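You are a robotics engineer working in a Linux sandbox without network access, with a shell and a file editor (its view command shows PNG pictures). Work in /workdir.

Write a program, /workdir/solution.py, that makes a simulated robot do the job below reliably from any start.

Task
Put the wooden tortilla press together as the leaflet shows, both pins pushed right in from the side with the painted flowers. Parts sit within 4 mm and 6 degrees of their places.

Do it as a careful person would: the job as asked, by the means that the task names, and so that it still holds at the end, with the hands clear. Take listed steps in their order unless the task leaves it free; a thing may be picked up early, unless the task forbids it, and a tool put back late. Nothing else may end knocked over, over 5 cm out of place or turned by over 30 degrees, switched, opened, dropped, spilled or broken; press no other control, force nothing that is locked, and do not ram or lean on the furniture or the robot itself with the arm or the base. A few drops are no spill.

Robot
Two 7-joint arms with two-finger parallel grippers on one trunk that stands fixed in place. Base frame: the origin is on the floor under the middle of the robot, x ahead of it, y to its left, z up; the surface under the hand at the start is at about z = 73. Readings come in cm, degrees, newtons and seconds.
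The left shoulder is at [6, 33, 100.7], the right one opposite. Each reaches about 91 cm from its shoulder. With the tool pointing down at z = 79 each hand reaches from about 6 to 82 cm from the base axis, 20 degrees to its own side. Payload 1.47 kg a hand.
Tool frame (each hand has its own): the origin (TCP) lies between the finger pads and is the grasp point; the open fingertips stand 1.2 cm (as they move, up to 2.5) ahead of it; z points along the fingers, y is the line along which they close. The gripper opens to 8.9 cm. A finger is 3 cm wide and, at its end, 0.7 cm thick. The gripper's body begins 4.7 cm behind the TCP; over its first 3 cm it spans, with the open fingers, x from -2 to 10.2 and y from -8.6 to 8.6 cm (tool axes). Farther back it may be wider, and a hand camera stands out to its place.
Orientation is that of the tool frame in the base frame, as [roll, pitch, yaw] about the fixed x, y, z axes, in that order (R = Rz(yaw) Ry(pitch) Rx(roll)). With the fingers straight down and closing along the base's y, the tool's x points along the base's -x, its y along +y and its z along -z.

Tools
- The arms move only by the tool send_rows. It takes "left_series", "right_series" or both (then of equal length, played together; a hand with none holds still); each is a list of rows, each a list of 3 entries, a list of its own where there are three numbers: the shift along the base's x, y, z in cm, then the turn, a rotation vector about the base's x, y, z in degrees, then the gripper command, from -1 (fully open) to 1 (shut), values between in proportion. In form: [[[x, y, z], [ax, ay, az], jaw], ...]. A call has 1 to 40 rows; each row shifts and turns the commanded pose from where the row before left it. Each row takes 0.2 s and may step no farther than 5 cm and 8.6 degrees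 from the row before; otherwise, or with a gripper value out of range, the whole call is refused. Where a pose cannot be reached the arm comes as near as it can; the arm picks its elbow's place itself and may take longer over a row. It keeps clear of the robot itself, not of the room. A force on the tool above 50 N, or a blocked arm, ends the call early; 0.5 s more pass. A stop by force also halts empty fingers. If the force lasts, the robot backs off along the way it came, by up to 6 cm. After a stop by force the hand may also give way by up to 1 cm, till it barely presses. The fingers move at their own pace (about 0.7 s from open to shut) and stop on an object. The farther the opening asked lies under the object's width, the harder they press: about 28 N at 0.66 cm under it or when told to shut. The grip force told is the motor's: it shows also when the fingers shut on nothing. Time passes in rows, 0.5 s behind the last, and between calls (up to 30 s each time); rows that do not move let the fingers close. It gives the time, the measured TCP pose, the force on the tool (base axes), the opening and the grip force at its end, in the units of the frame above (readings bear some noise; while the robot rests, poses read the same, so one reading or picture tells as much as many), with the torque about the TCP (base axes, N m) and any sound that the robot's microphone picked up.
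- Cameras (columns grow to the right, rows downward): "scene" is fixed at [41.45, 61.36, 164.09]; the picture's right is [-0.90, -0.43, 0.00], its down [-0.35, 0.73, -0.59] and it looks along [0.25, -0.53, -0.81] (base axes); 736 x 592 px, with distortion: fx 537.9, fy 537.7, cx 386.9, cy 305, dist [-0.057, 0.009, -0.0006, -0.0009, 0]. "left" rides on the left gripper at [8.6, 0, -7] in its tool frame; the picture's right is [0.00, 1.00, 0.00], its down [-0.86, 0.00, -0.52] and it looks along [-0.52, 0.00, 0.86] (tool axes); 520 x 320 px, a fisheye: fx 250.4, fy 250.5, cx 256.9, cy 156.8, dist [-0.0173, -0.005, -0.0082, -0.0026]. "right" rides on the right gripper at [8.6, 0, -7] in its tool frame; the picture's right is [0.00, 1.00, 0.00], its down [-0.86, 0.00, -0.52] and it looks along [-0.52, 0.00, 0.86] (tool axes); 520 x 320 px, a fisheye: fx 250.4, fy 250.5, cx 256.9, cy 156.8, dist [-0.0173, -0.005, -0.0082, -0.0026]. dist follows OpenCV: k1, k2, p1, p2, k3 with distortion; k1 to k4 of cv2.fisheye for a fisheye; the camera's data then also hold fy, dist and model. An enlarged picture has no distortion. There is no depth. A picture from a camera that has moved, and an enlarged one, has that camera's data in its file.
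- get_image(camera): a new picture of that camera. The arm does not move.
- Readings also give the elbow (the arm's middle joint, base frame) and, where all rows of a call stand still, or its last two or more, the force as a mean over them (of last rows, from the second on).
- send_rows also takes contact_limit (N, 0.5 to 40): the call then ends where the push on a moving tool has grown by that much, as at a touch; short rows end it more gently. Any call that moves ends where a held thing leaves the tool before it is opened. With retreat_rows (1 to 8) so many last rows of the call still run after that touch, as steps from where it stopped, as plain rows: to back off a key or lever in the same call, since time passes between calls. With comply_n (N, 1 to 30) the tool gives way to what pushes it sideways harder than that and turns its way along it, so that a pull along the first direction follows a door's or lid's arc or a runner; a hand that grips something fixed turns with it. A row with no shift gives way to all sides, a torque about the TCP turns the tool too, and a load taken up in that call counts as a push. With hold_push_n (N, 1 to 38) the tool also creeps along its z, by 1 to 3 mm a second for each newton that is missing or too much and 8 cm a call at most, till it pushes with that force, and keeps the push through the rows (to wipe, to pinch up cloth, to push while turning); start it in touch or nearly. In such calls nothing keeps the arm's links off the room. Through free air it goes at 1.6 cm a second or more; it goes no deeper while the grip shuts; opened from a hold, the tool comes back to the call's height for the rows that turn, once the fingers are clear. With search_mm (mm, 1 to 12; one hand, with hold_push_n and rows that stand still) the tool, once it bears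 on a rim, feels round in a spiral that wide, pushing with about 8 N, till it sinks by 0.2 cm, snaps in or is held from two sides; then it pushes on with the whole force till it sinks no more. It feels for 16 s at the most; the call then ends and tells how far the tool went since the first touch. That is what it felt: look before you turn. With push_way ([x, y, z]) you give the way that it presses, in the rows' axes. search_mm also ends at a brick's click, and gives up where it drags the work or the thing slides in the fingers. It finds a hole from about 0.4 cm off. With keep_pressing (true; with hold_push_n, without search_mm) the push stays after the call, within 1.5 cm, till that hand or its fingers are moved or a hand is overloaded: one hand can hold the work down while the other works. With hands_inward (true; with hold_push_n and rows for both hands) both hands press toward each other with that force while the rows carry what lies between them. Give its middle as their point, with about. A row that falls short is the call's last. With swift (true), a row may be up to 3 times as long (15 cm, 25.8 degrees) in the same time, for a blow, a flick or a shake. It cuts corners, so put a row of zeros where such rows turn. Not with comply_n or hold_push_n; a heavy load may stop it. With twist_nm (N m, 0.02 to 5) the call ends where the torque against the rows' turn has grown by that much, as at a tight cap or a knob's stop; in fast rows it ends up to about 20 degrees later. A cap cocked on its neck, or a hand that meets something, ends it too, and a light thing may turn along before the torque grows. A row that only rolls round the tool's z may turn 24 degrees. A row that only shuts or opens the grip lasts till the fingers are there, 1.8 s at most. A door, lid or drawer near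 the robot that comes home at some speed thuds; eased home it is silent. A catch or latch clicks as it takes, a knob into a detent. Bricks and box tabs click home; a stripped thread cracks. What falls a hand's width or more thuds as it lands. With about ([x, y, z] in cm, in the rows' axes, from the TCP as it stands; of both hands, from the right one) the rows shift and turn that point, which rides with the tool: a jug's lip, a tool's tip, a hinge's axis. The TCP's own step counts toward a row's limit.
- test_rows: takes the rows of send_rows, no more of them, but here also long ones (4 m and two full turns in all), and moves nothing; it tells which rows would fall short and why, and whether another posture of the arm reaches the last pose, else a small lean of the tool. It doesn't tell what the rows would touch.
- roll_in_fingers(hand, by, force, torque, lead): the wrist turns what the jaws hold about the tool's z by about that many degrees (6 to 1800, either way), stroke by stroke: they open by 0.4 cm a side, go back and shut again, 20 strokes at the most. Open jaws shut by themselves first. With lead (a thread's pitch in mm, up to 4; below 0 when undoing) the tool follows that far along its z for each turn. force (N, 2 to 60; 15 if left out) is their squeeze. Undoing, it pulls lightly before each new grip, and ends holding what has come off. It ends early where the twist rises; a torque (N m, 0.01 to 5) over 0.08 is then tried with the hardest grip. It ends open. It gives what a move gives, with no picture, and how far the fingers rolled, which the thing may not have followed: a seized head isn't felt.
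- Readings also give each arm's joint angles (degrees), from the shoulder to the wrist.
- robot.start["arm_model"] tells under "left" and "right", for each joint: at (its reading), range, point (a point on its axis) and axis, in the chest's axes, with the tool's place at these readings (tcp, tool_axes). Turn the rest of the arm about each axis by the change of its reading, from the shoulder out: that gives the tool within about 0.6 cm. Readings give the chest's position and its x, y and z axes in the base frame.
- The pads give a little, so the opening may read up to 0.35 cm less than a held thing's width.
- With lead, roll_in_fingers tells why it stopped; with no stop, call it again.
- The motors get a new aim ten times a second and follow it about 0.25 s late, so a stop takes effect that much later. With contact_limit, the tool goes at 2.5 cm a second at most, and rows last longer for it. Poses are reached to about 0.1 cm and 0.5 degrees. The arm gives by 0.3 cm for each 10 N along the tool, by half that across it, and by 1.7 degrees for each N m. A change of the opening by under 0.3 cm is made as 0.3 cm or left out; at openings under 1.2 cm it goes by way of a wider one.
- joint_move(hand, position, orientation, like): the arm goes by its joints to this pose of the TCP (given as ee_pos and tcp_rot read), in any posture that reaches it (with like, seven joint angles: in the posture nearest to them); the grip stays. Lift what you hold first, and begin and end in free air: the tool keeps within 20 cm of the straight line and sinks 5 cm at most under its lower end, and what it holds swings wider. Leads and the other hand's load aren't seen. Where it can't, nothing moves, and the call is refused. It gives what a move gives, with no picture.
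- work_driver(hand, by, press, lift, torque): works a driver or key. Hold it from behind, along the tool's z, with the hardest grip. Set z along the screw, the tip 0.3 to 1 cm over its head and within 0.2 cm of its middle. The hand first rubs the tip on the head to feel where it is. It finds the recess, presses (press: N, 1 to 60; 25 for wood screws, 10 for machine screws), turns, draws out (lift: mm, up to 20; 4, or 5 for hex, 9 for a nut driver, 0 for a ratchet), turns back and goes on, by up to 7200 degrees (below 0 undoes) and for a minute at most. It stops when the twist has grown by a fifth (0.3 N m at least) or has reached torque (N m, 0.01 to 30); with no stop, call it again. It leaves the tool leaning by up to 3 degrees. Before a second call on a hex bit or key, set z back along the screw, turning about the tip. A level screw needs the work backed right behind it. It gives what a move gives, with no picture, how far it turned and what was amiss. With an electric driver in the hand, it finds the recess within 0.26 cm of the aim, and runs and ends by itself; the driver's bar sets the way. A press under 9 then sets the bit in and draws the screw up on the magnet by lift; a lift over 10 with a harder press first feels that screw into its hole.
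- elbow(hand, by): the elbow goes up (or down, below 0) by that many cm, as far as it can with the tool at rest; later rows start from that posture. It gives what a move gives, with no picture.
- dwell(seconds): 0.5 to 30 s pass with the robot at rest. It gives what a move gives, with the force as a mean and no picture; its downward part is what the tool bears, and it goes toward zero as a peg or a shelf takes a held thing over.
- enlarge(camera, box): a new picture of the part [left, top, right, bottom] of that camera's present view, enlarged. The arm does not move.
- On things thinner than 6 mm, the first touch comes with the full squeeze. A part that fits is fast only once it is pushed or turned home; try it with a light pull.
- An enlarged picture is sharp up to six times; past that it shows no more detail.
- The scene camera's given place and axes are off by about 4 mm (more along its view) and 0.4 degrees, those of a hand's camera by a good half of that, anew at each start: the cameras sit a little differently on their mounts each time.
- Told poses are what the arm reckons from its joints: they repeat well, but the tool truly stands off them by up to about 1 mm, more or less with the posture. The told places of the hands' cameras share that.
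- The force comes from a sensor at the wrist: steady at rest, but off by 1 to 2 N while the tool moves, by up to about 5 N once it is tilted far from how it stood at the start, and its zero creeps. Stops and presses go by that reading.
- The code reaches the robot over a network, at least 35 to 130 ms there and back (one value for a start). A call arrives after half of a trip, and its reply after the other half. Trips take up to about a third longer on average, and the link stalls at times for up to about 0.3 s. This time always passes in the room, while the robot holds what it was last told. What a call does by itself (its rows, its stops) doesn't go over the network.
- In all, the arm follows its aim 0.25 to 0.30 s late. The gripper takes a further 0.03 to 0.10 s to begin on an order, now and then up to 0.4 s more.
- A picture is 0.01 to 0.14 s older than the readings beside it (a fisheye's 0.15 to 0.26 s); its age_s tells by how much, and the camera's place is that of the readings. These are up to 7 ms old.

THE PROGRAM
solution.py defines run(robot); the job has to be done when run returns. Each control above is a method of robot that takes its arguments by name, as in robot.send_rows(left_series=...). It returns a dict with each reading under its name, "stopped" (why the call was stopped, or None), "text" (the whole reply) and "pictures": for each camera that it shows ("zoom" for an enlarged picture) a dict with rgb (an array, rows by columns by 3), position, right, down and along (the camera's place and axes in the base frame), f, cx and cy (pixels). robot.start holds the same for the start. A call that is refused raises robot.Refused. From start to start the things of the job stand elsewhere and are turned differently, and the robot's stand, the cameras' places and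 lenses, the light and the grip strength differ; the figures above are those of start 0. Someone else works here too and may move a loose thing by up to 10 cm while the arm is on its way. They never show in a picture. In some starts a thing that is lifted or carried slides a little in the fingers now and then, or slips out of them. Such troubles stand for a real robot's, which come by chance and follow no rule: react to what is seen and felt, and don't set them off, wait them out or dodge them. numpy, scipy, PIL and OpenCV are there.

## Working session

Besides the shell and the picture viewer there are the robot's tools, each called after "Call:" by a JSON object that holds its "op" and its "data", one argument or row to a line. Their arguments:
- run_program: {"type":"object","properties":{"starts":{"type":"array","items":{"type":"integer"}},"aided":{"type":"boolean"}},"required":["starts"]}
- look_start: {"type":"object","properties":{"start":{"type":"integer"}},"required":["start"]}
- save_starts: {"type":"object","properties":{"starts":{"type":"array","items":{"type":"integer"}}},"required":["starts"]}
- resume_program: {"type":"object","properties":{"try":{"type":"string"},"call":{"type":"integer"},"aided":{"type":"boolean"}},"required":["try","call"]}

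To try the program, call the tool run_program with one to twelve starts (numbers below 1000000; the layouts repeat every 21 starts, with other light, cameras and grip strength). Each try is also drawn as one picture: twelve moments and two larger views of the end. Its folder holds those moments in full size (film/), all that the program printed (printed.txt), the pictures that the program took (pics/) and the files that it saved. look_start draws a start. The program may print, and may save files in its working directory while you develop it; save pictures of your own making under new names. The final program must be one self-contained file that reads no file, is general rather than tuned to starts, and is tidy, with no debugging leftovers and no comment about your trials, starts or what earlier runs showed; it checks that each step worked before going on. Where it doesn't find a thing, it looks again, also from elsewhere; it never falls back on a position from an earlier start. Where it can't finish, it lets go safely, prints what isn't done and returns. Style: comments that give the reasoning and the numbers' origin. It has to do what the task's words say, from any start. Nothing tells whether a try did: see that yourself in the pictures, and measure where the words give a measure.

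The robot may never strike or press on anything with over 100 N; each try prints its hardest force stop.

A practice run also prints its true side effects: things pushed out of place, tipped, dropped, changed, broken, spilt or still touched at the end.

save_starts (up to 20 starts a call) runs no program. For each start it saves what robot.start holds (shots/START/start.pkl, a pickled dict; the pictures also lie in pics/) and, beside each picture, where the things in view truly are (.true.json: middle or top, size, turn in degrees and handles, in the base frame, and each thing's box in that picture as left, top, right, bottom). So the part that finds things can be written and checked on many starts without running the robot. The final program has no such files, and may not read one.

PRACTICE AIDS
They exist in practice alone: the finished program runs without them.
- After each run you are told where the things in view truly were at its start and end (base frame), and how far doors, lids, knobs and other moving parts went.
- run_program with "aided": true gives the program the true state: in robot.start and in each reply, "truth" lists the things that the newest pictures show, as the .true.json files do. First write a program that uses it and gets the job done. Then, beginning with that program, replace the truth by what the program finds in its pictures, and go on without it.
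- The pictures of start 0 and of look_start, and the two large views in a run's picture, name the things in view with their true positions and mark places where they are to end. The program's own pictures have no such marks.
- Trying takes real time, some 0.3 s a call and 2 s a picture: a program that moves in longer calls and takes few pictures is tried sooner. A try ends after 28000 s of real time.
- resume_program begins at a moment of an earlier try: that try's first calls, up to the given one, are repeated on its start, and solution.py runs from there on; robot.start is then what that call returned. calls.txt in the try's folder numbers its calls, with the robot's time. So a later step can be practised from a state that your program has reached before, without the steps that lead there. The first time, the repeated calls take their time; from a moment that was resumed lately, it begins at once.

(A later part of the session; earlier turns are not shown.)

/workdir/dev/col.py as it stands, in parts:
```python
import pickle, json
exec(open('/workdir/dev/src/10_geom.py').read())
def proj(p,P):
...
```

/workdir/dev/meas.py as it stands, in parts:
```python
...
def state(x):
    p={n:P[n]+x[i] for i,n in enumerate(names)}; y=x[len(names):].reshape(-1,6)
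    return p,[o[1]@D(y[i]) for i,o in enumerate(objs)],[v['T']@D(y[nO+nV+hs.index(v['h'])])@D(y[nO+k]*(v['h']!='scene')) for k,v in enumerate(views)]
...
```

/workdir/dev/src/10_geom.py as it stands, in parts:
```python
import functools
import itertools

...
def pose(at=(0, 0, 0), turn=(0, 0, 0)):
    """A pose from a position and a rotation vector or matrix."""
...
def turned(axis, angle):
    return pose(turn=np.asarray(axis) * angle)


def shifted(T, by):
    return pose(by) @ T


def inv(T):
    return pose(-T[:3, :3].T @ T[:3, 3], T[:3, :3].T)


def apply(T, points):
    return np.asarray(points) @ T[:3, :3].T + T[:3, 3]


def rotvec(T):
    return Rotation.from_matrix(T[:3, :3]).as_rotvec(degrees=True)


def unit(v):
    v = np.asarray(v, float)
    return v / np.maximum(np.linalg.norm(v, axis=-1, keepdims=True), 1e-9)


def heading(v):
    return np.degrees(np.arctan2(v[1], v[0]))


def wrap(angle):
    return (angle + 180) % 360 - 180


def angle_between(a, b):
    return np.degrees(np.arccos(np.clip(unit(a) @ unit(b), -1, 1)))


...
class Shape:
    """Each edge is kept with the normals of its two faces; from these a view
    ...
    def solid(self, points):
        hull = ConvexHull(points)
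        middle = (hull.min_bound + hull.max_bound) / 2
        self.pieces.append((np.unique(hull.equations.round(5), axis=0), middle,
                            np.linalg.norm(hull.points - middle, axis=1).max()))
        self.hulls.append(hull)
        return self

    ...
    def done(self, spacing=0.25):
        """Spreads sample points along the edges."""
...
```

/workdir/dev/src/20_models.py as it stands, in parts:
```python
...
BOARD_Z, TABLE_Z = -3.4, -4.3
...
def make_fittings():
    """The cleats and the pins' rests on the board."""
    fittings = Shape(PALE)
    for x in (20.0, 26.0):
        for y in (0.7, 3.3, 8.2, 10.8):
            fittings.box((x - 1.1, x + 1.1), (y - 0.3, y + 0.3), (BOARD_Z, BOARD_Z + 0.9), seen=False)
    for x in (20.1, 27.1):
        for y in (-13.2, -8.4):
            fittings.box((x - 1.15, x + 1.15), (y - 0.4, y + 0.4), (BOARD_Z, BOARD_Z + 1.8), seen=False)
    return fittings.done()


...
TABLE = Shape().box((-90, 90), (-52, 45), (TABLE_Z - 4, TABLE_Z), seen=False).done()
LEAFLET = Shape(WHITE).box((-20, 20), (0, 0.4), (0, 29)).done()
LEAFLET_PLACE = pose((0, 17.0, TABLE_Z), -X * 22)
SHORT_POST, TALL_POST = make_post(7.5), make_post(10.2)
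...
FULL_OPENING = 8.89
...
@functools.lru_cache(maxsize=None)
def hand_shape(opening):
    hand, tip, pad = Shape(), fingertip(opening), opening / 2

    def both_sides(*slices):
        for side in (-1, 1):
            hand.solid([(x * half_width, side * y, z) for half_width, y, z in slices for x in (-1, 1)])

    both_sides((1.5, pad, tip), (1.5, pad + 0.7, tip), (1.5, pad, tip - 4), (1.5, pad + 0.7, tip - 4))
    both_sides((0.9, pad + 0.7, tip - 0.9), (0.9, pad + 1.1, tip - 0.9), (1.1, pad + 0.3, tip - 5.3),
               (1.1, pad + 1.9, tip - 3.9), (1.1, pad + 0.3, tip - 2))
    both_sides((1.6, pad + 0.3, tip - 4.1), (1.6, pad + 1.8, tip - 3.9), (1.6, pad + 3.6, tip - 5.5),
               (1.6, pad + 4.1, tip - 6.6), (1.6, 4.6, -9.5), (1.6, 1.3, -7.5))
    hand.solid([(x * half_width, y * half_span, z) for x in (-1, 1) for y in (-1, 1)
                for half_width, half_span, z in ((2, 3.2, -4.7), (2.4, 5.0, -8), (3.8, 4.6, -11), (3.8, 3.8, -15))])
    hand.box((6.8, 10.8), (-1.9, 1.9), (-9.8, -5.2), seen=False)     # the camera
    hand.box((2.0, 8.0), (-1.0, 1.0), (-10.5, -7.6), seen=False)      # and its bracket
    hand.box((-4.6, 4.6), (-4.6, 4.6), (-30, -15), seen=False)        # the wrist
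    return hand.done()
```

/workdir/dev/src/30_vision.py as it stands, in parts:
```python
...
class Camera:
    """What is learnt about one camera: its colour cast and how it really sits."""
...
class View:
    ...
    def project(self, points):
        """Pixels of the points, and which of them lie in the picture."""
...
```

View /workdir/dev/g.png

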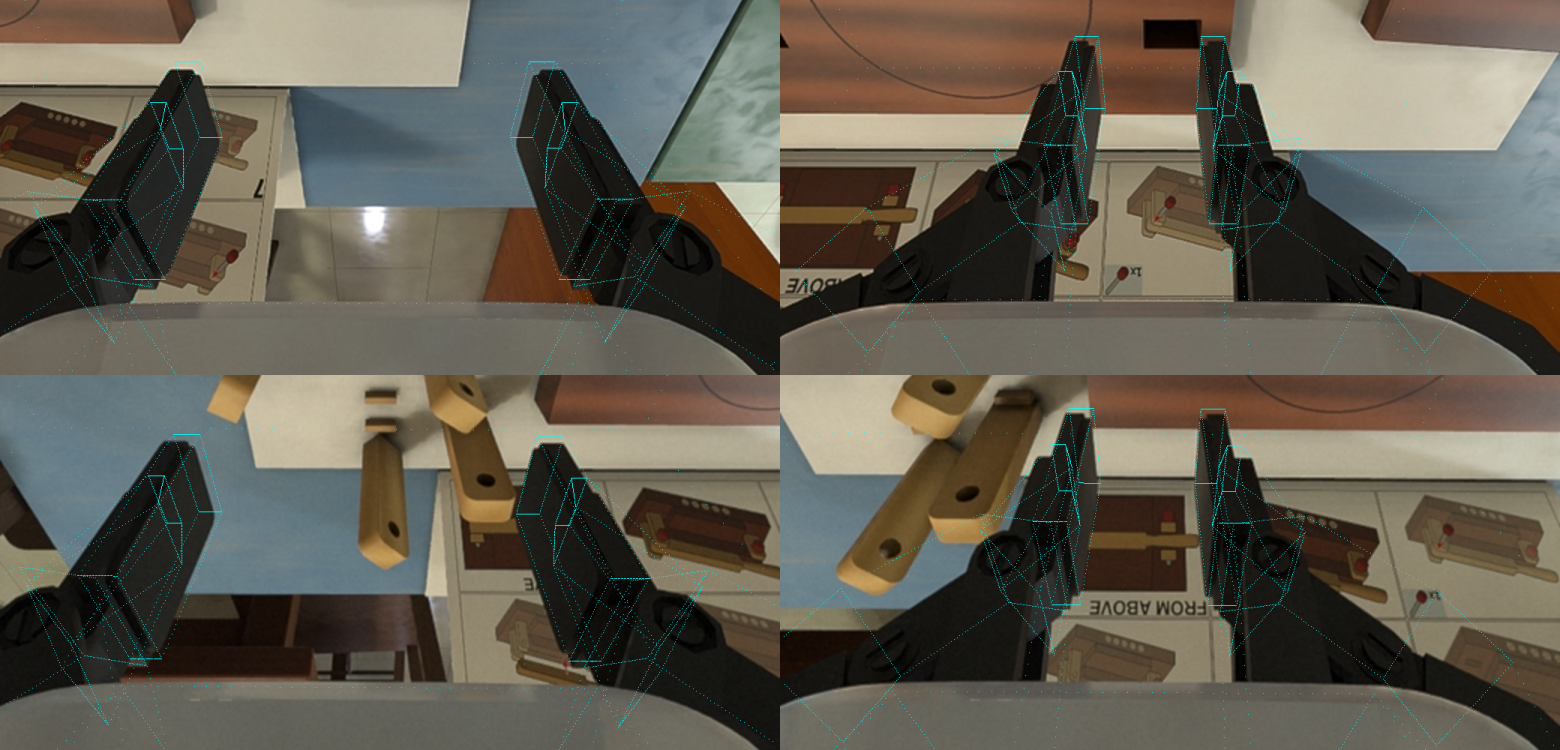

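```bash
cd /workdir/dev; python3 - <<'EOF'
p='src/20_models.py'; s=open(p).read()
s=s.replace("for x in (20.0, 26.0):","for x in (20.15, 26.25):").replace("(x - 1.1, x + 1.1), (y - 0.3, y + 0.3), (BOARD_Z, BOARD_Z + 0.9)","(x - 1.25, x + 1.25), (y - 0.3, y + 0.3), (BOARD_Z, BOARD_Z + 0.8)")
s=s.replace("for y in (-13.2, -8.4):","for y in (-13.3, -8.5):").replace("(x - 1.15, x + 1.15), (y - 0.4, y + 0.4), (BOARD_Z, BOARD_Z + 1.8)","(x - 1.2, x + 1.2), (y - 0.42, y + 0.42), (BOARD_Z, BOARD_Z + 1.7)")
s=s.replace("box((-20, 20), (0, 0.4), (0, 29)).done()","box((-21.2, 21.2), (0, 0.4), (0, 29.9)).done()").replace("pose((0, 17.0, TABLE_Z), -X * 22)","pose((0, 17.3, TABLE_Z), -X * 25)")
s=s.replace("""both_sides((0.9, pad + 0.7, tip - 0.9), (0.9, pad + 1.1, tip - 0.9), (1.1, pad + 0.3, tip - 5.3),
               (1.1, pad + 1.9, tip - 3.9), (1.1, pad + 0.3, tip - 2))""","""both_sides((0.9, pad + 0.3, tip - 1.1), (0.9, pad + 1.35, tip - 1.1), (1.0, pad + 0.3, tip - 5.3),
               (1.0, pad + 1.6, tip - 3.9))""")
open(p,'w').write(s)
EOF
cat > src/40_robot.py <<'EOF'


# --------------------------------------------------------------------------
# The arms
# --------------------------------------------------------------------------

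class Trouble(Exception):
    """A step didn't work out; the caller looks again and tries anew."""


TOOL_DOWN = np.diag([-1.0, 1, -1])      # fingers down, the camera on the robot's side


def tool_pose(at, yaw=0.0, swing=(0, 0, 0)):
    return pose(at, swing) @ turned(Z, yaw) @ pose(turn=TOOL_DOWN)


def swing_and_yaw(T):
    """Splits a tool's orientation into its lean from the vertical and its yaw."""
    swing = unit(np.cross(-Z, T[:3, 2])) * angle_between(-Z, T[:3, 2])
    return swing, heading((pose(turn=-swing) @ T)[:3, 0]) - 180


def glide(A, B, step=3.5, turn=7.0, extra_yaw=0.0):
    """The poses after A on a straight line to B. Lean and yaw change evenly, and
    extra_yaw of a full turn takes the long way round."""
    (swing_a, yaw_a), (swing_b, yaw_b) = swing_and_yaw(A), swing_and_yaw(B)
    shift, swing, yaw = B[:3, 3] - A[:3, 3], swing_b - swing_a, wrap(yaw_b - yaw_a) + extra_yaw
    count = int(max(np.linalg.norm(shift) / step, (np.linalg.norm(swing) + abs(yaw)) / turn)) + 1
    return [tool_pose(A[:3, 3] + s * shift, yaw_a + s * yaw, swing_a + s * swing)
            for s in np.arange(1, count + 1) / count]


def limb(a, b, radius):
    """A rod round the line from a to b, standing for a link of an arm."""
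    ball = radius * unit([v for v in itertools.product((-1, 0, 1), repeat=3) if any(v)])
    return Shape().solid(np.vstack([a + ball, b + ball])).done(), np.eye(4)


class Arm:
    # From the arm model: shoulder to elbow, elbow to wrist, the wrist's offsets
    # along and across the tool, and the forearm axis's angle to its link.
    UPPER, FORE, ALONG, ACROSS, CRANK = 29.77, 35.12, 24.7, 7.6, np.radians(12.75)

    def __init__(self, rig, name):
        self.rig, self.name, self.side = rig, name, 1 if name == "left" else -1
        self.model = rig.robot.start["arm_model"][name]
        self.chest = pose(rig.state["chest position"], np.transpose(rig.state["chest axes"]))
        self.shoulder = apply(self.chest, self.model["point"][0])
        self.jaw = -1.0
        self.load = None          # the part in the fingers
        self.grip = None          # and its pose in the tool frame
        self.park = tool_pose((26, 47 * self.side, 103), 20 * self.side)

    def reading(self, what):
        return np.array(self.rig.state[f"{self.name}_{what}"], float)

    @property
    def T(self):
        return pose(self.reading("ee_pos"),
                    Rotation.from_euler("xyz", self.reading("tcp_rot"), degrees=True).as_matrix())

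    @property
    def opening(self):
        return float(self.reading("gripper_width"))

    def bodies(self):
        """The hand and the links as they stand now."""
        moved, points = self.chest, []
        for point, axis, change in zip(self.model["point"], self.model["axis"],
                                       self.reading("joint angles") - self.model["at"]):
            points.append(apply(moved, point))
            moved = moved @ pose(point) @ turned(axis, change) @ pose(-np.array(point))
        hub = apply(self.T, -self.ALONG * Z)
        return [(hand_shape(round(self.opening, 1)), self.T), limb(points[0], points[2], 8),
                limb(points[3], points[4], 10), limb(points[4], hub, 6.5)]

    def posture(self, poses):
        """For each tool pose, with the elbow up: the spare reach (cm), the
        wrist's bend, and the last joint's angle. A straight or side-turned wrist
        counts as no bend, as the arm swings its elbow about wildly there."""
        poses = np.asarray(poses)
        z = poses[:, :3, 2]
        hub = poses[:, :3, 3] - self.ALONG * z - self.shoulder

        def across(v):
            return unit(v - z * (v * z).sum(1, keepdims=True))

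        outward = offset = across(hub * [1, 1, 0] + 0.3 * np.linalg.norm(hub, axis=1, keepdims=True) * Z)
        for _ in range(6):
            wrist = hub - self.ACROSS * offset
            d = np.linalg.norm(wrist, axis=1)
            inner = np.arccos(np.clip((d ** 2 + self.FORE ** 2 - self.UPPER ** 2) / (2 * d * self.FORE), -1, 1))
            pitch = (np.arcsin(wrist[:, 2] / d) - inner - self.CRANK)[:, None]
            forearm = unit(wrist * [1, 1, 0]) * np.cos(pitch) + Z * np.sin(pitch)
            offset = across(forearm)
        bend = np.degrees(np.arccos((forearm * z).sum(1).clip(-1, 1))) * ((offset * outward).sum(1) > 0.3)
        roll = np.degrees(np.arctan2((offset * poses[:, :3, 1]).sum(1), (offset * poses[:, :3, 0]).sum(1)))
        return self.UPPER + self.FORE - d, bend * (d > 17), roll * self.side

    def strain(self, poses):
        """0 for an easy pose, more near the arm's limits, infinite beyond them."""
        spare, bend, roll = self.posture(poses)
        cost = (np.maximum(3.5 - spare, 0) / 2 + np.maximum(28 - bend, 0) / 12
                + np.maximum(np.abs(roll) - 165, 0) / 20)
        return np.where((spare > 0.9) & (bend > 16), cost, np.inf)

    def rows(self, poses, jaw):
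        rows, last = [], self.T
        for T in poses:
            rows.append([(T[:3, 3] - last[:3, 3]).tolist(), rotvec(T @ inv(last)).tolist(), float(jaw)])
            last = T
        return rows

    def reaches(self, poses):
        """Asks the robot whether it can follow the poses. Long rows will do for that."""
        stride = len(poses) // 38 + 1
        rows = self.rows(poses[::-stride][::-1], self.jaw)
        try:
            return "fall short" not in self.rig.robot.test_rows(**{self.name + "_series": rows})["text"]
        except self.rig.robot.Refused:
            return False

    def follow(self, poses, opening=None, **options):
        """Plays the poses, and tells why the arm stopped, if it did."""
        if opening is not None:
            self.jaw = float(np.clip(1 - 2 * opening / FULL_OPENING, -1, 1))
        rows = self.rows(poses, self.jaw)
        for first in range(0, len(rows), 40):
            self.rig.state = self.rig.robot.send_rows(
                **{self.name + "_series": rows[first:first + 40]}, **options)
            if self.rig.state["stopped"]:
                return self.rig.state["stopped"]
        return None

    def go(self, T, step=1.5, **options):
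        """A straight move that comes to rest, since pictures lag the arm."""
        return self.follow(glide(self.T, T, step, min(4 * step, 7)) + [T], **options)

    def fingers(self, opening):
        self.follow([self.T], opening)


class Rig:
    """The robot's two arms and three cameras."""

    def __init__(self, robot):
        self.robot, self.state = robot, robot.start
        self.left, self.right = self.arms = Arm(self, "left"), Arm(self, "right")
        self.cameras = {name: Camera(name != "scene") for name in ("scene", "left", "right")}
        self.wide = {name: self.view(name, picture) for name, picture in robot.start["pictures"].items()}
        self.camera_in_tool = {arm: inv(arm.T) @ self.wide[arm.name].told for arm in self.arms}

    def other(self, arm):
        return self.left if arm is self.right else self.right

    def view(self, name, picture):
        bodies = []
        for arm in self.arms:
            if arm.name == name:
                bodies.append((hand_shape(round(arm.opening, 1), False), arm.T))
            else:
                bodies += arm.bodies()
        return View(picture, self.cameras[name], bodies)

    def look(self, name):
        self.wide[name] = self.view(name, self.robot.get_image(camera=name)["pictures"][name])
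        return self.wide[name]

    def zoom(self, name, points):
        """An enlarged picture round those of the points that the camera can see."""
        wide = copy.copy(self.wide[name])
        for arm in self.arms:
            if arm.name == name:
                wide.told = arm.T @ self.camera_in_tool[arm]
        pixels, seen = wide.project(np.asarray(points))
        if not seen.any():
            return self.look(name)
        low, high = pixels[seen].min(0), pixels[seen].max(0)
        half = np.maximum((high - low) / 2 + 8, wide.size.min() / 9)
        box = np.r_[np.maximum((low + high) / 2 - half, 0), np.minimum((low + high) / 2 + half, wide.size)]
        reply = self.robot.enlarge(camera=name, box=[int(v) for v in box])
        return self.view(name, reply["pictures"]["zoom"])
EOF
python3 - <<'EOF'
p='/workdir/dev/src/20_models.py'; s=open(p).read()
s=s.replace("def hand_shape(opening):","def hand_shape(opening, with_camera=True):")
s=s.replace("""    hand.box((6.8, 10.8), (-1.9, 1.9), (-9.8, -5.2), seen=False)     # the camera
    hand.box((2.0, 8.0), (-1.0, 1.0), (-10.5, -7.6), seen=False)      # and its bracket
    hand.box((-4.6, 4.6), (-4.6, 4.6), (-30, -15), seen=False)        # the wrist
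""","""    if with_camera:
        hand.box((6.8, 10.8), (-1.9, 1.9), (-9.8, -5.2), seen=False)     # the camera,
        hand.box((2.0, 8.0), (-1.0, 1.0), (-10.5, -7.6), seen=False)     # its bracket
        hand.box((-4.6, 4.6), (-4.6, 4.6), (-30, -15), seen=False)       # and the wrist
""")
open(p,'w').write(s)
p='/workdir/dev/src/10_geom.py'; s=open(p).read()
s=s.replace("import functools\n","import copy\nimport functools\n"); open(p,'w').write(s)
EOF
cat > build.py <<'EOF'
#!/usr/bin/env python3
# build.py [extra files...] : concatenates src/*.py (+ experiment files) into solution.py
import glob,sys
open('/workdir/solution.py','w').write(''.join(open(f).read() for f in sorted(glob.glob('/workdir/dev/src/*.py'))+sys.argv[1:]))
EOF
cat > x_survey.py <<'EOF'

import pickle
def run(robot):
    np.set_printoptions(precision=2,suppress=True,linewidth=170)
    rig=Rig(robot); log=[]
    pin=[t for t in robot.start['truth'] if t['name']=='press pin'][0]['centre']
    P=pose((pin[0]+11.6,pin[1]+20.1,77.3),-Z*90)
    for n in rig.wide: log.append((n,robot.start['pictures'][n],{k:v for k,v in rig.state.items() if k!='pictures'}))
    def snap(n):
        v=rig.look(n); log.append((n,v.picture,dict(rig.state)))
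    def go(arm,T,opening=None):
        ps=glide(arm.T,T)+[T]*2
        s=arm.follow(ps,opening)
        print(arm.name,s,'err',arm.T[:3,3]-T[:3,3],rotvec(arm.T@inv(T)),arm.reading('joint angles'),np.ravel(arm.posture([T])))
    for a in rig.arms: go(a,a.park)
    snap('scene')
    for a in rig.arms:
        k=-a.side
        for (x,y,z,yaw,o) in [(16,-36,25,-10,8.89),(24,-18,22,-15,3),(30,-3,20,20,3),(8,-4,20,-65,8.89),(8,-12,16,-10,1.8)]:
            go(a,tool_pose(apply(P,(k*x,y,z)),k*yaw),o); snap(a.name)
        if a is rig.right:
            for d in ([.03,0,0],[.05,0,0],[-.05,0,0],[0,.1,0],[0,-.1,0],[0,0,0],[0,0,0],[0,0,-.2],[.2,0,0]):
                T=a.T; a.follow([shifted(T,d)]*2); print(d,a.T[:3,3]-T[:3,3],rotvec(a.T@inv(T)),a.reading('ft_force'))
            for d in ([.3,0,0],[0,.3,0],[0,0,.3],[0,0,-.3]):
                T=a.T; a.follow([T@pose(turn=d)]*2); print(d,a.T[:3,3]-T[:3,3],rotvec(inv(T)@a.T))
        go(a,a.park,8.89)
    pickle.dump((robot.start,log),open('survey.pkl','wb'))
EOF
python3 build.py x_survey.py
```

```text
(no output)
```

Call:
{"op": "run_program", "data": {
  "starts": [0,4,8,17],
  "aided": true
}}

```text
start 0: the program ran to its end; ended at 56 s after 38 calls; force stops 0; side effects: none; picture: runs/005_start0/film.png
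truly, at the start (base frame, cm): short post middle [69.8, -13.0, 77.6], turned 150.0 degrees; short post middle [85.7, -19.9, 77.6], turned 28.0 degrees; tall post middle [76.3, -27.8, 79.0], turned 68.0 degrees; tall post middle [80.2, -15.2, 79.0], turned -90.0 degrees; wooden press plate middle [76.7, 40.4, 76.3], turned 166.0 degrees; wooden press lever middle [48.0, 11.3, 75.0], turned -53.0 degrees; press pin middle [59.1, -15.3, 75.6], turned -90.0 degrees; press pin middle [59.1, -22.3, 75.6], turned -90.0 degrees
truly, at the end (base frame, cm): short post middle [69.8, -13.0, 77.6], turned 150.0 degrees; short post middle [85.7, -19.9, 77.6], turned 28.0 degrees; tall post middle [76.3, -27.8, 79.0], turned 68.0 degrees; tall post middle [80.2, -15.2, 79.0], turned -90.0 degrees; wooden press plate middle [76.7, 40.4, 76.3], turned 166.0 degrees; wooden press lever middle [48.0, 11.3, 75.0], turned -53.0 degrees; press pin middle [59.1, -15.3, 75.6], turned -90.0 degrees; press pin middle [59.1, -22.3, 75.6], turned -90.0 degrees
left None err [ 0.05  0.07 -0.04] [-0.13  0.06  0.  ] [  32.8  -69.5  -37.3  141.3  -35.2  101.1 -149.8] [ 33.1   82.8  165.02]
right None err [0.   0.01 0.04] [0.03 0.09 0.2 ] [  42.1  -76.   -38.6  140.3  -39.3  107.5 -142.8] [ 33.09  82.77 165.  ]
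left None err [-0.01  0.   -0.06] [-0.03  0.2   0.1 ] [  56.2  -37.1  -25.6  137.   -15.3   77.9 -131.3] [  29.57   75.35 -146.95]
left None err [ 0.05 -0.08  0.04] [ 0.2  -0.36  0.  ] [  56.4   -2.1  -50.4  114.1   -2.    66.8 -158.2] [  19.22   67.24 -159.85]
left None err [-0.02  0.11  0.02] [-0.09  0.03  0.1 ] [ -44.7   55.5   79.3   72.3  -54.    91.5 -175.2] [  6.73  74.64 158.34]
left None err [-0.15 -0.06 -0.02] [ 0.04  0.09 -0.2 ] [-15.1  50.1  62.9  64.5 -43.1  87.9 -76.8] [  4.63  77.97 -96.58]
left None err [ 0.05 -0.01  0.  ] [-0.12  0.08 -0.1 ] [ -35.2   49.3   79.7   93.8  -49.2   79.7 -119.1] [  13.08   63.15 -149.02]
left None err [-0.07 -0.06 -0.06] [-0.06 -0.13 -0.  ] [-129.    83.2  141.4  139.4  -42.9  114.3 -135.5] [ 33.1   82.8  165.02]
right None err [ 0.02 -0.01 -0.02] [-0.12 -0.08 -0.4 ] [  73.1  -27.   -29.6  129.9  -13.6   74.4 -119.7] [  26.16   72.77 -132.8 ]
right None err [ 0.06 -0.04 -0.02] [ 0.07 -0.12  0.2 ] [  68.7    3.9  -53.6  109.9    3.5   67.6 -151.4] [  17.65   67.79 -148.55]
right None err [ 0.    0.05 -0.03] [-0.06 -0.13 -0.2 ] [ -26.6   41.4   53.8   72.6  -32.8   81.3 -175.2] [  6.29  75.28 167.2 ]
right None err [-0.08  0.05 -0.03] [0.36 0.17 0.2 ] [ 11.7  51.8  35.2  44.7 -26.5  89.2 -79.6] [  1.2   86.62 -88.86]
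right None err [-0.01 -0.08 -0.07] [ 0.14 -0.33 -0.2 ] [  -7.4   37.7   51.    84.3  -30.    72.  -122.9] [   9.19   67.18 -140.52]
[0.03, 0, 0] [0.01 0.   0.  ] [0. 0. 0.] [ 0.   0.1 -0.2]
[0.05, 0, 0] [0.1  0.03 0.01] [0. 0. 0.] [-0.1  0.1  0. ]
[-0.05, 0, 0] [-0.07 -0.04  0.  ] [0. 0. 0.] [-0.1  0.1  0. ]
[0, 0.1, 0] [0.06 0.13 0.  ] [0. 0. 0.] [ 0.2 -0.1 -0.1]
[0, -0.1, 0] [-0.08 -0.15  0.02] [0. 0. 0.] [-0.1  0.1 -0.2]
[0, 0, 0] [ 0.01  0.   -0.01] [0. 0. 0.] [ 0.   0.3 -0.1]
[0, 0, 0] [0. 0. 0.] [0. 0. 0.] [ 0.   0.2 -0.3]
[0, 0, -0.2] [ 0.    0.05 -0.2 ] [0. 0. 0.] [ 0.2 -0.1  0. ]
[0.2, 0, 0] [ 0.23 -0.02 -0.02] [0. 0. 0.] [-0.1 -0.2 -0.1]
[0.3, 0, 0] [0. 0. 0.] [0. 0. 0.]
[0, 0.3, 0] [0.03 0.01 0.05] [0.3 0.4 0. ]
[0, 0, 0.3] [-0.01 -0.01 -0.01] [0. 0. 0.]
[0, 0, -0.3] [0. 0. 0.] [0. 0. 0.]
right None err [-0.01  0.03 -0.07] [ 0.19 -0.07  0.1 ] [  -3.4  -52.2  -21.   144.4  -16.3   86.  -175.6] [ 33.09  82.77 165.  ]

start 4: the program ran to its end; ended at 56 s after 38 calls; force stops 0; side effects: none; picture: runs/005_start4/film.png
truly, at the start (base frame, cm): short post middle [67.7, -25.2, 77.6], turned -90.0 degrees; short post middle [63.0, -26.3, 77.6], turned 105.0 degrees; tall post middle [63.4, -35.0, 79.0], turned -14.0 degrees; tall post middle [71.8, -24.2, 79.0], turned -47.0 degrees; wooden press plate middle [64.0, 22.0, 76.3], turned 17.0 degrees; wooden press lever middle [46.9, -7.5, 75.2], turned -66.0 degrees; press pin middle [54.1, -25.3, 75.6], turned -90.0 degrees; press pin middle [54.1, -32.3, 75.6], turned -90.0 degrees; wooden press base middle [65.7, -5.2, 75.6], turned -90.0 degrees; press board middle [63.7, -5.2, 74.3], turned -90.0 degrees
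truly, at the end (base frame, cm): short post middle [67.7, -25.2, 77.6], turned -90.0 degrees; short post middle [63.0, -26.3, 77.6], turned 105.0 degrees; tall post middle [63.4, -35.0, 79.0], turned -14.0 degrees; tall post middle [71.8, -24.2, 79.0], turned -47.0 degrees; wooden press plate middle [64.0, 22.0, 76.3], turned 17.0 degrees; wooden press lever middle [46.9, -7.5, 75.2], turned -66.0 degrees; press pin middle [54.1, -25.3, 75.6], turned -90.0 degrees; press pin middle [54.1, -32.3, 75.6], turned -90.0 degrees; milk fudge middle [53.0, 65.1, 73.9], turned 176.0 degrees
truly, parts that move: pink gift box right inner wall turns from 90 (shut) to 0 (open) degrees: 0 at the start, 0 to 0 on the way, 0 at the end
 0.06] [ 0.03 -0.09  0.  ] [  12.2  -58.1  -29.4  143.3  -24.6   91.  -164.9] [ 33.08  82.78 164.97]
right None err [-0.03  0.05 -0.02] [ 0.  -0.  -0.1] [  30.2  -67.9  -36.3  141.8  -33.8   99.5 -151.6] [ 33.08  82.8  165.07]
left None err [ 0.04  0.   -0.03] [-0.03  0.2   0.1 ] [  37.   -30.1    4.8  135.6    2.6   74.6 -129.4] [  28.7    74.54 -126.9 ]
left None err [-0.07  0.03 -0.03] [-0.05 -0.22 -0.1 ] [  28.3   -6.8   -9.1  120.1   -1.1   66.4 -145.3] [  21.63   66.74 -146.22]
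left None err [0.04 0.03 0.02] [-0.16 -0.15  0.2 ] [ -35.3   30.3   56.4   89.4  -25.8   74.1 -175.3] [ 10.83  69.89 168.21]
left None err [-0.09  0.01  0.02] [-0.41  0.3  -0.3 ] [  4.5  38.7  38.   68.6 -22.5  79.9 -75.2] [  5.21  76.99 -86.55]
left None err [ 0.01  0.01 -0.02] [ 0.07 -0.39  0.1 ] [ -11.    29.    53.2   96.6  -25.4   66.9 -121. ] [  13.07   63.18 -137.68]
left None err [ 0.05 -0.02  0.09] [0.  0.  0.1] [   4.5  -54.5  -25.3  143.6  -20.4   88.3 -170. ] [ 33.08  82.78 164.97]
right None err [-0.05 -0.02  0.02] [-0.2   0.04 -0.3 ] [  49.1  -45.3  -16.1  143.3  -11.6   81.2 -130.2] [  32.5    79.41 -143.51]
right None err [ 0.04 -0.02  0.08] [ 0.02 -0.32  0.5 ] [  48.8  -14.4  -40.   123.9  -10.    67.2 -152. ] [  23.43   66.64 -159.77]
right None err [ 0.04  0.05 -0.06] [ 0.06  0.13 -0.2 ] [ 126.2  -75.8  -72.1   85.9  -76.3  108.4 -163.3] [ 11.32  69.44 157.8 ]
right None err [ 0.01 -0.04  0.  ] [ 0.01  0.22 -0.1 ] [150.4 -67.1 -82.5  79.5 -68.3 101.1 -61.4] [  9.12  71.66 -95.42]
right None err [-0.03  0.05 -0.01] [ 0.24 -0.35  0.1 ] [ 138.6  -75.1  -75.3  104.1  -71.9   99.8 -103.9] [  17.55   59.8  -147.44]
[0.03, 0, 0] [0. 0. 0.] [-0.1   0.02 -0.  ] [-0.3 -0.1  0.1]
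[0.05, 0, 0] [ 0.03  0.02 -0.01] [0. 0. 0.] [-0.3  0.1  0.1]
[-0.05, 0, 0] [ 0.02 -0.02  0.02] [0. 0. 0.] [-0.2  0.   0.1]
[0, 0.1, 0] [-0.01  0.13  0.  ] [0. 0. 0.] [ 0.  -0.2  0. ]
[0, -0.1, 0] [ 0.01 -0.15  0.  ] [ 0.1  -0.02  0.  ] [-0.1  0.   0. ]
[0, 0, 0] [0.   0.01 0.  ] [-0.1   0.02 -0.  ] [-0.1 -0.1  0.1]
[0, 0, 0] [0. 0. 0.] [0. 0. 0.] [-0.2 -0.2  0.1]
[0, 0, -0.2] [ 0.01  0.   -0.21] [ 0.1  -0.02  0.  ] [ 0.  -0.2  0.2]
[0.2, 0, 0] [0.13 0.   0.02] [-0.1   0.02 -0.  ] [-0.2 -0.1  0.2]
[0.3, 0, 0] [0.01 0.01 0.  ] [ 0.4  0.3 -0. ]
[0, 0.3, 0] [-0.01  0.    0.  ] [0. 0. 0.]
[0, 0, 0.3] [0.01 0.   0.  ] [0. 0. 0.]
[0, 0, -0.3] [-0.01  0.    0.  ] [0. 0. 0.]
right None err [ 0.    0.05 -0.09] [ 0.01  0.32 -0.1 ] [  74.3  -98.9  -33.6  136.   -48.3  133.4 -117.3] [ 33.08  82.8  165.07]

start 8: the program ran to its end; ended at 52 s after 38 calls; force stops 0; side effects: none; picture: runs/005_start8/film.png
truly, at the start (base frame, cm): short post middle [64.5, -21.9, 77.6], turned -121.0 degrees; short post middle [87.6, -35.2, 73.9], turned 84.0 degrees; tall post middle [77.1, -32.1, 79.0], turned -12.0 degrees; tall post middle [77.8, -3.5, 79.0], turned -6.0 degrees; wooden press plate middle [68.0, 28.8, 76.3], turned -119.0 degrees; wooden press lever middle [47.9, 4.1, 75.2], turned 77.0 degrees; press pin middle [54.1, -20.3, 75.6], turned -90.0 degrees; press pin middle [54.1, -27.3, 75.6], turned -90.0 degrees; wooden press base middle [65.7, -0.2, 75.6], turned -90.0 degrees; press board middle [63.7, -0.2, 74.3], turned -90.0 degrees
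truly, at the end (base frame, cm): short post middle [64.5, -21.9, 77.6], turned -121.0 degrees; short post middle [87.6, -35.2, 73.9], turned 84.0 degrees; tall post middle [77.1, -32.1, 79.0], turned -12.0 degrees; tall post middle [77.8, -3.5, 79.0], turned -6.0 degrees; wooden press plate middle [68.0, 28.8, 76.3], turned -119.0 degrees; wooden press lever middle [47.9, 4.1, 75.2], turned 77.0 degrees; press pin middle [54.1, -20.3, 75.6], turned -90.0 degrees; press pin middle [54.1, -27.3, 75.6], turned -90.0 degrees; coconut bar middle [39.0, 69.1, 73.9], turned -175.0 degrees
left None err [-0.02  0.    0.01] [-0.06 -0.13  0.1 ] [  14.3  -59.   -30.4  143.2  -25.7   91.6 -163.2] [ 33.09  82.79 164.94]
right None err [-0.04 -0.01 -0.03] [ 0.  -0.   0.1] [-47.6 -48.4   8.5 144.9   6.4  83.3 157.2] [ 33.1   82.8  165.04]
left None err [-0.02  0.02  0.01] [-0.1  -0.02  0.1 ] [  33.9  -37.1    1.6  140.3    1.    76.8 -135. ] [  30.83   76.82 -134.04]
left None err [ 0.04  0.06 -0.04] [0.19 0.05 0.  ] [  26.7   -9.1  -13.5  122.3   -2.5   66.8 -150.6] [  22.78   66.63 -152.58]
left None err [ 0.01 -0.01  0.03] [-0.09  0.03 -0.  ] [ -47.3   36.1   68.1   89.9  -34.    77.5 -175.4] [ 11.31  69.43 163.21]
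left None err [-0.08 -0.    0.  ] [0.08 0.18 0.2 ] [ -8.2  36.4  47.8  76.7 -26.6  78.5 -75.5] [  7.3   73.87 -90.67]
left None err [-0.01 -0.04  0.01] [-0.08 -0.12 -0.3 ] [ -26.9   29.5   65.4  102.7  -29.1   66.8 -122.7] [  15.45   61.22 -142.16]
left None err [-0.03  0.02 -0.09] [ 0.06  0.13 -0.1 ] [-138.4   75.9  141.4  140.5  -39.3  107.2 -142.9] [ 33.09  82.79 164.94]
right None err [-0.   -0.01 -0.08] [ 0.05  0.3  -0.2 ] [-58.  -82.9  44.8 133.9  50.3 115.2 166.2] [  30.95   76.99 -134.63]
right None err [0.01 0.01 0.  ] [ 0.14 -0.24  0.  ] [-88.9 -67.2  64.9 117.4  58.2  99.6 160.8] [  22.83   66.62 -153.05]
right None err [0.02 0.05 0.06] [ 0.07 -0.19 -0.2 ] [-121.6  -58.3   88.    87.7   58.6   92.8  129.5] [ 11.31  69.43 162.85]
right None err [  0.44 -11.42   0.05] [-0.37  0.06 44.6 ] [-118.1  -79.8   68.2   83.1   81.5  112.4  175.5] [  7.42  73.7  -90.98]
right None err [ 0.08 -0.04 -0.04] [0.02 0.1  0.1 ] [-96.5 -86.5  67.6  97.9  83.1 111.7 173.5] [  15.59   61.11 -142.51]
[0.03, 0, 0] [ 0.01 -0.01  0.01] [ 0.1  -0.02 -0.  ] [ 0.  -0.1  0. ]
[0.05, 0, 0] [0. 0. 0.] [0. 0. 0.] [-0.1 -0.1  0. ]
[-0.05, 0, 0] [0. 0. 0.] [0. 0. 0.] [-0.1  0.  -0.1]
[0, 0.1, 0] [-0.05  0.1   0.  ] [0. 0. 0.] [-0.2 -0.2  0. ]
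[0, -0.1, 0] [ 0.03 -0.08  0.02] [0. 0. 0.] [-0.1 -0.1 -0.1]
[0, 0, 0] [0.   0.01 0.  ] [0. 0. 0.] [ 0.  -0.1  0.1]
[0, 0, 0] [0. 0. 0.] [0. 0. 0.] [-0.2  0.   0. ]
[0, 0, -0.2] [ 0.   -0.01 -0.21] [0. 0. 0.] [-0.1  0.   0.3]
[0.2, 0, 0] [ 0.24 -0.01  0.01] [0. 0. 0.] [-0.2  0.   0.1]
[0.3, 0, 0] [ 0.   -0.02  0.  ] [0. 0. 0.]
[0, 0.3, 0] [0. 0. 0.] [ 0.3  0.4 -0. ]
[0, 0, 0.3] [0.01 0.   0.  ] [0. 0. 0.]
[0, 0, -0.3] [-0.01  0.01  0.  ] [0. 0. 0.]
right None err [-0.06 -0.01  0.07] [0.16 0.15 0.4 ] [-106.1  -71.6   37.8  140.8   36.5  103.4  116.8] [ 33.1   82.8  165.04]

start 17: the program ran to its end; ended at 59 s after 38 calls; force stops 0; side effects: none; picture: runs/005_start17/film.png
truly, at the start (base frame, cm): short post middle [79.1, -6.6, 77.6], turned -52.0 degrees; short post middle [71.8, -29.3, 77.6], turned -128.0 degrees; tall post middle [66.9, -32.3, 79.0], turned 33.0 degrees; tall post middle [75.2, -20.2, 79.0], turned -90.0 degrees; wooden press plate middle [66.9, 32.4, 76.3], turned 118.0 degrees; wooden press lever middle [43.9, 7.1, 74.8], turned 83.0 degrees; press pin middle [54.1, -20.3, 75.6], turned -90.0 degrees; press pin middle [54.1, -27.3, 75.6], turned -90.0 degrees; wooden press base middle [65.7, -0.2, 75.6], turned -90.0 degrees; press board middle [63.7, -0.2, 74.3], turned -90.0 degrees
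truly, at the end (base frame, cm): short post middle [79.1, -6.6, 77.6], turned -52.0 degrees; short post middle [71.8, -29.3, 77.6], turned -128.0 degrees; tall post middle [66.9, -32.3, 79.0], turned 33.0 degrees; tall post middle [75.2, -20.2, 79.0], turned -90.0 degrees; wooden press plate middle [66.9, 32.4, 76.3], turned 118.0 degrees; wooden press lever middle [43.9, 7.1, 74.8], turned 83.0 degrees; press pin middle [54.1, -20.3, 75.6], turned -90.0 degrees; press pin middle [54.1, -27.3, 75.6], turned -90.0 degrees
left None err [-0.06  0.11 -0.05] [-0.19 -0.07  0.  ] [  15.7  -59.7  -31.4  143.1  -26.6   92.2 -162.5] [ 33.1   82.8  164.98]
right None err [0.01 0.03 0.03] [ 0.25 -0.2   0.2 ] [  40.   -74.8  -38.4  140.6  -38.4  105.9 -144.4] [ 33.09  82.79 165.01]
left None err [-0.05  0.03 -0.07] [ 0.18  0.13 -0.1 ] [  35.6  -36.9    0.3  140.2    0.1   76.9 -134.3] [  30.82   76.81 -134.01]
left None err [0.02 0.08 0.03] [0. 0. 0.] [  28.5   -9.4  -15.2  122.4   -2.6   66.7 -150.5] [  22.78   66.63 -152.56]
left None err [ 0.05 -0.03  0.04] [-0.22 -0.03  0.2 ] [ -47.3   36.    68.    89.9  -33.8   77.2 -175.3] [ 11.31  69.43 163.23]
left None err [ 0.04 -0.    0.05] [0.36 0.05 0.1 ] [ -7.7  36.6  47.5  76.3 -26.8  78.7 -75.6] [  7.29  73.88 -90.65]
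left None err [-0.05  0.   -0.08] [-0.03  0.2  -0.3 ] [ -26.6   29.4   64.9  102.6  -28.7   66.9 -122.9] [  15.44   61.23 -142.15]
left None err [-0.03 -0.05  0.  ] [-0.03  0.09  0.1 ] [-138.4   75.8  141.5  140.4  -39.1  107.2 -142.7] [ 33.1   82.8  164.98]
right None err [ 0.01 -0.03 -0.06] [-0.21 -0.06 -0.4 ] [  63.8  -40.8  -21.2  140.2  -14.1   79.1 -119.5] [  30.96   77.   -134.66]
right None err [ 0.08 -0.02  0.03] [0.05 0.19 0.3 ] [  64.8  -14.1  -48.8  122.1  -11.3   67.8 -144.1] [  22.84   66.62 -153.08]
right None err [-0.03 -0.03 -0.06] [0.09 0.03 0.  ] [ 129.2  -70.5  -77.1   86.7  -70.7  103.2 -159.5] [ 11.31  69.43 162.83]
right None err [ 0.02 -0.03  0.01] [-0.13  0.05 -0.2 ] [158.8 -61.4 -91.5  74.  -62.   96.5 -60.9] [  7.43  73.69 -91.  ]
right None err [ 0.   -0.03 -0.05] [ 0.18 -0.13  0.1 ] [ 145.5  -67.7  -81.8   99.4  -66.6   93.7 -102.8] [  15.6    61.11 -142.53]
[0.03, 0, 0] [ 0.02 -0.01  0.01] [0. 0. 0.] [ 0.  -0.2  0. ]
[0.05, 0, 0] [ 0.14 -0.03  0.02] [0. 0. 0.] [ 0.  -0.1 -0.1]
[-0.05, 0, 0] [-0.07  0.1   0.  ] [0. 0. 0.] [ 0.  -0.2  0. ]
[0, 0.1, 0] [ 0.01 -0.01  0.  ] [0. 0. 0.] [ 0.  -0.1  0. ]
[0, -0.1, 0] [0. 0. 0.] [0. 0. 0.] [ 0.  -0.1  0.1]
[0, 0, 0] [0. 0. 0.] [0. 0. 0.] [-0.1 -0.2  0. ]
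[0, 0, 0] [0. 0. 0.] [0. 0. 0.] [ 0.1 -0.1  0.1]
[0, 0, -0.2] [-0.1  -0.06 -0.22] [0. 0. 0.] [-0.1  0.   0. ]
[0.2, 0, 0] [ 0.26 -0.03 -0.02] [0. 0. 0.] [ 0.  -0.1 -0.1]
[0.3, 0, 0] [0.01 0.   0.  ] [0.4 0.3 0. ]
[0, 0.3, 0] [0. 0. 0.] [0. 0. 0.]
[0, 0, 0.3] [0. 0. 0.] [0. 0. 0.]
[0, 0, -0.3] [0. 0. 0.] [0. 0. 0.]
right None err [-0.1   0.    0.04] [0.01 0.32 0.2 ] [  70.3  -96.4  -34.9  136.3  -47.6  130.3 -120.8] [ 33.09  82.79 165.01]
```

```bash
cd /workdir; ls runs; cat runs/*_start8/printed.txt
```

```text
002_start0
003_start0
004_start19
005_start0
005_start17
005_start4
005_start8
left None err [-0.02  0.    0.01] [-0.06 -0.13  0.1 ] [  14.3  -59.   -30.4  143.2  -25.7   91.6 -163.2] [ 33.09  82.79 164.94]
right None err [-0.04 -0.01 -0.03] [ 0.  -0.   0.1] [-47.6 -48.4   8.5 144.9   6.4  83.3 157.2] [ 33.1   82.8  165.04]
left None err [-0.02  0.02  0.01] [-0.1  -0.02  0.1 ] [  33.9  -37.1    1.6  140.3    1.    76.8 -135. ] [  30.83   76.82 -134.04]
left None err [ 0.04  0.06 -0.04] [0.19 0.05 0.  ] [  26.7   -9.1  -13.5  122.3   -2.5   66.8 -150.6] [  22.78   66.63 -152.58]
left None err [ 0.01 -0.01  0.03] [-0.09  0.03 -0.  ] [ -47.3   36.1   68.1   89.9  -34.    77.5 -175.4] [ 11.31  69.43 163.21]
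left None err [-0.08 -0.    0.  ] [0.08 0.18 0.2 ] [ -8.2  36.4  47.8  76.7 -26.6  78.5 -75.5] [  7.3   73.87 -90.67]
left None err [-0.01 -0.04  0.01] [-0.08 -0.12 -0.3 ] [ -26.9   29.5   65.4  102.7  -29.1   66.8 -122.7] [  15.45   61.22 -142.16]
left None err [-0.03  0.02 -0.09] [ 0.06  0.13 -0.1 ] [-138.4   75.9  141.4  140.5  -39.3  107.2 -142.9] [ 33.09  82.79 164.94]
right None err [-0.   -0.01 -0.08] [ 0.05  0.3  -0.2 ] [-58.  -82.9  44.8 133.9  50.3 115.2 166.2] [  30.95   76.99 -134.63]
right None err [0.01 0.01 0.  ] [ 0.14 -0.24  0.  ] [-88.9 -67.2  64.9 117.4  58.2  99.6 160.8] [  22.83   66.62 -153.05]
right None err [0.02 0.05 0.06] [ 0.07 -0.19 -0.2 ] [-121.6  -58.3   88.    87.7   58.6   92.8  129.5] [ 11.31  69.43 162.85]
right None err [  0.44 -11.42   0.05] [-0.37  0.06 44.6 ] [-118.1  -79.8   68.2   83.1   81.5  112.4  175.5] [  7.42  73.7  -90.98]
right None err [ 0.08 -0.04 -0.04] [0.02 0.1  0.1 ] [-96.5 -86.5  67.6  97.9  83.1 111.7 173.5] [  15.59   61.11 -142.51]
[0.03, 0, 0] [ 0.01 -0.01  0.01] [ 0.1  -0.02 -0.  ] [ 0.  -0.1  0. ]
[0.05, 0, 0] [0. 0. 0.] [0. 0. 0.] [-0.1 -0.1  0. ]
[-0.05, 0, 0] [0. 0. 0.] [0. 0. 0.] [-0.1  0.  -0.1]
[0, 0.1, 0] [-0.05  0.1   0.  ] [0. 0. 0.] [-0.2 -0.2  0. ]
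[0, -0.1, 0] [ 0.03 -0.08  0.02] [0. 0. 0.] [-0.1 -0.1 -0.1]
[0, 0, 0] [0.   0.01 0.  ] [0. 0. 0.] [ 0.  -0.1  0.1]
[0, 0, 0] [0. 0. 0.] [0. 0. 0.] [-0.2  0.   0. ]
[0, 0, -0.2] [ 0.   -0.01 -0.21] [0. 0. 0.] [-0.1  0.   0.3]
[0.2, 0, 0] [ 0.24 -0.01  0.01] [0. 0. 0.] [-0.2  0.   0.1]
[0.3, 0, 0] [ 0.   -0.02  0.  ] [0. 0. 0.]
[0, 0.3, 0] [0. 0. 0.] [ 0.3  0.4 -0. ]
[0, 0, 0.3] [0.01 0.   0.  ] [0. 0. 0.]
[0, 0, -0.3] [-0.01  0.01  0.  ] [0. 0. 0.]
right None err [-0.06 -0.01  0.07] [0.16 0.15 0.4 ] [-106.1  -71.6   37.8  140.8   36.5  103.4  116.8] [ 33.1   82.8  165.04]
```

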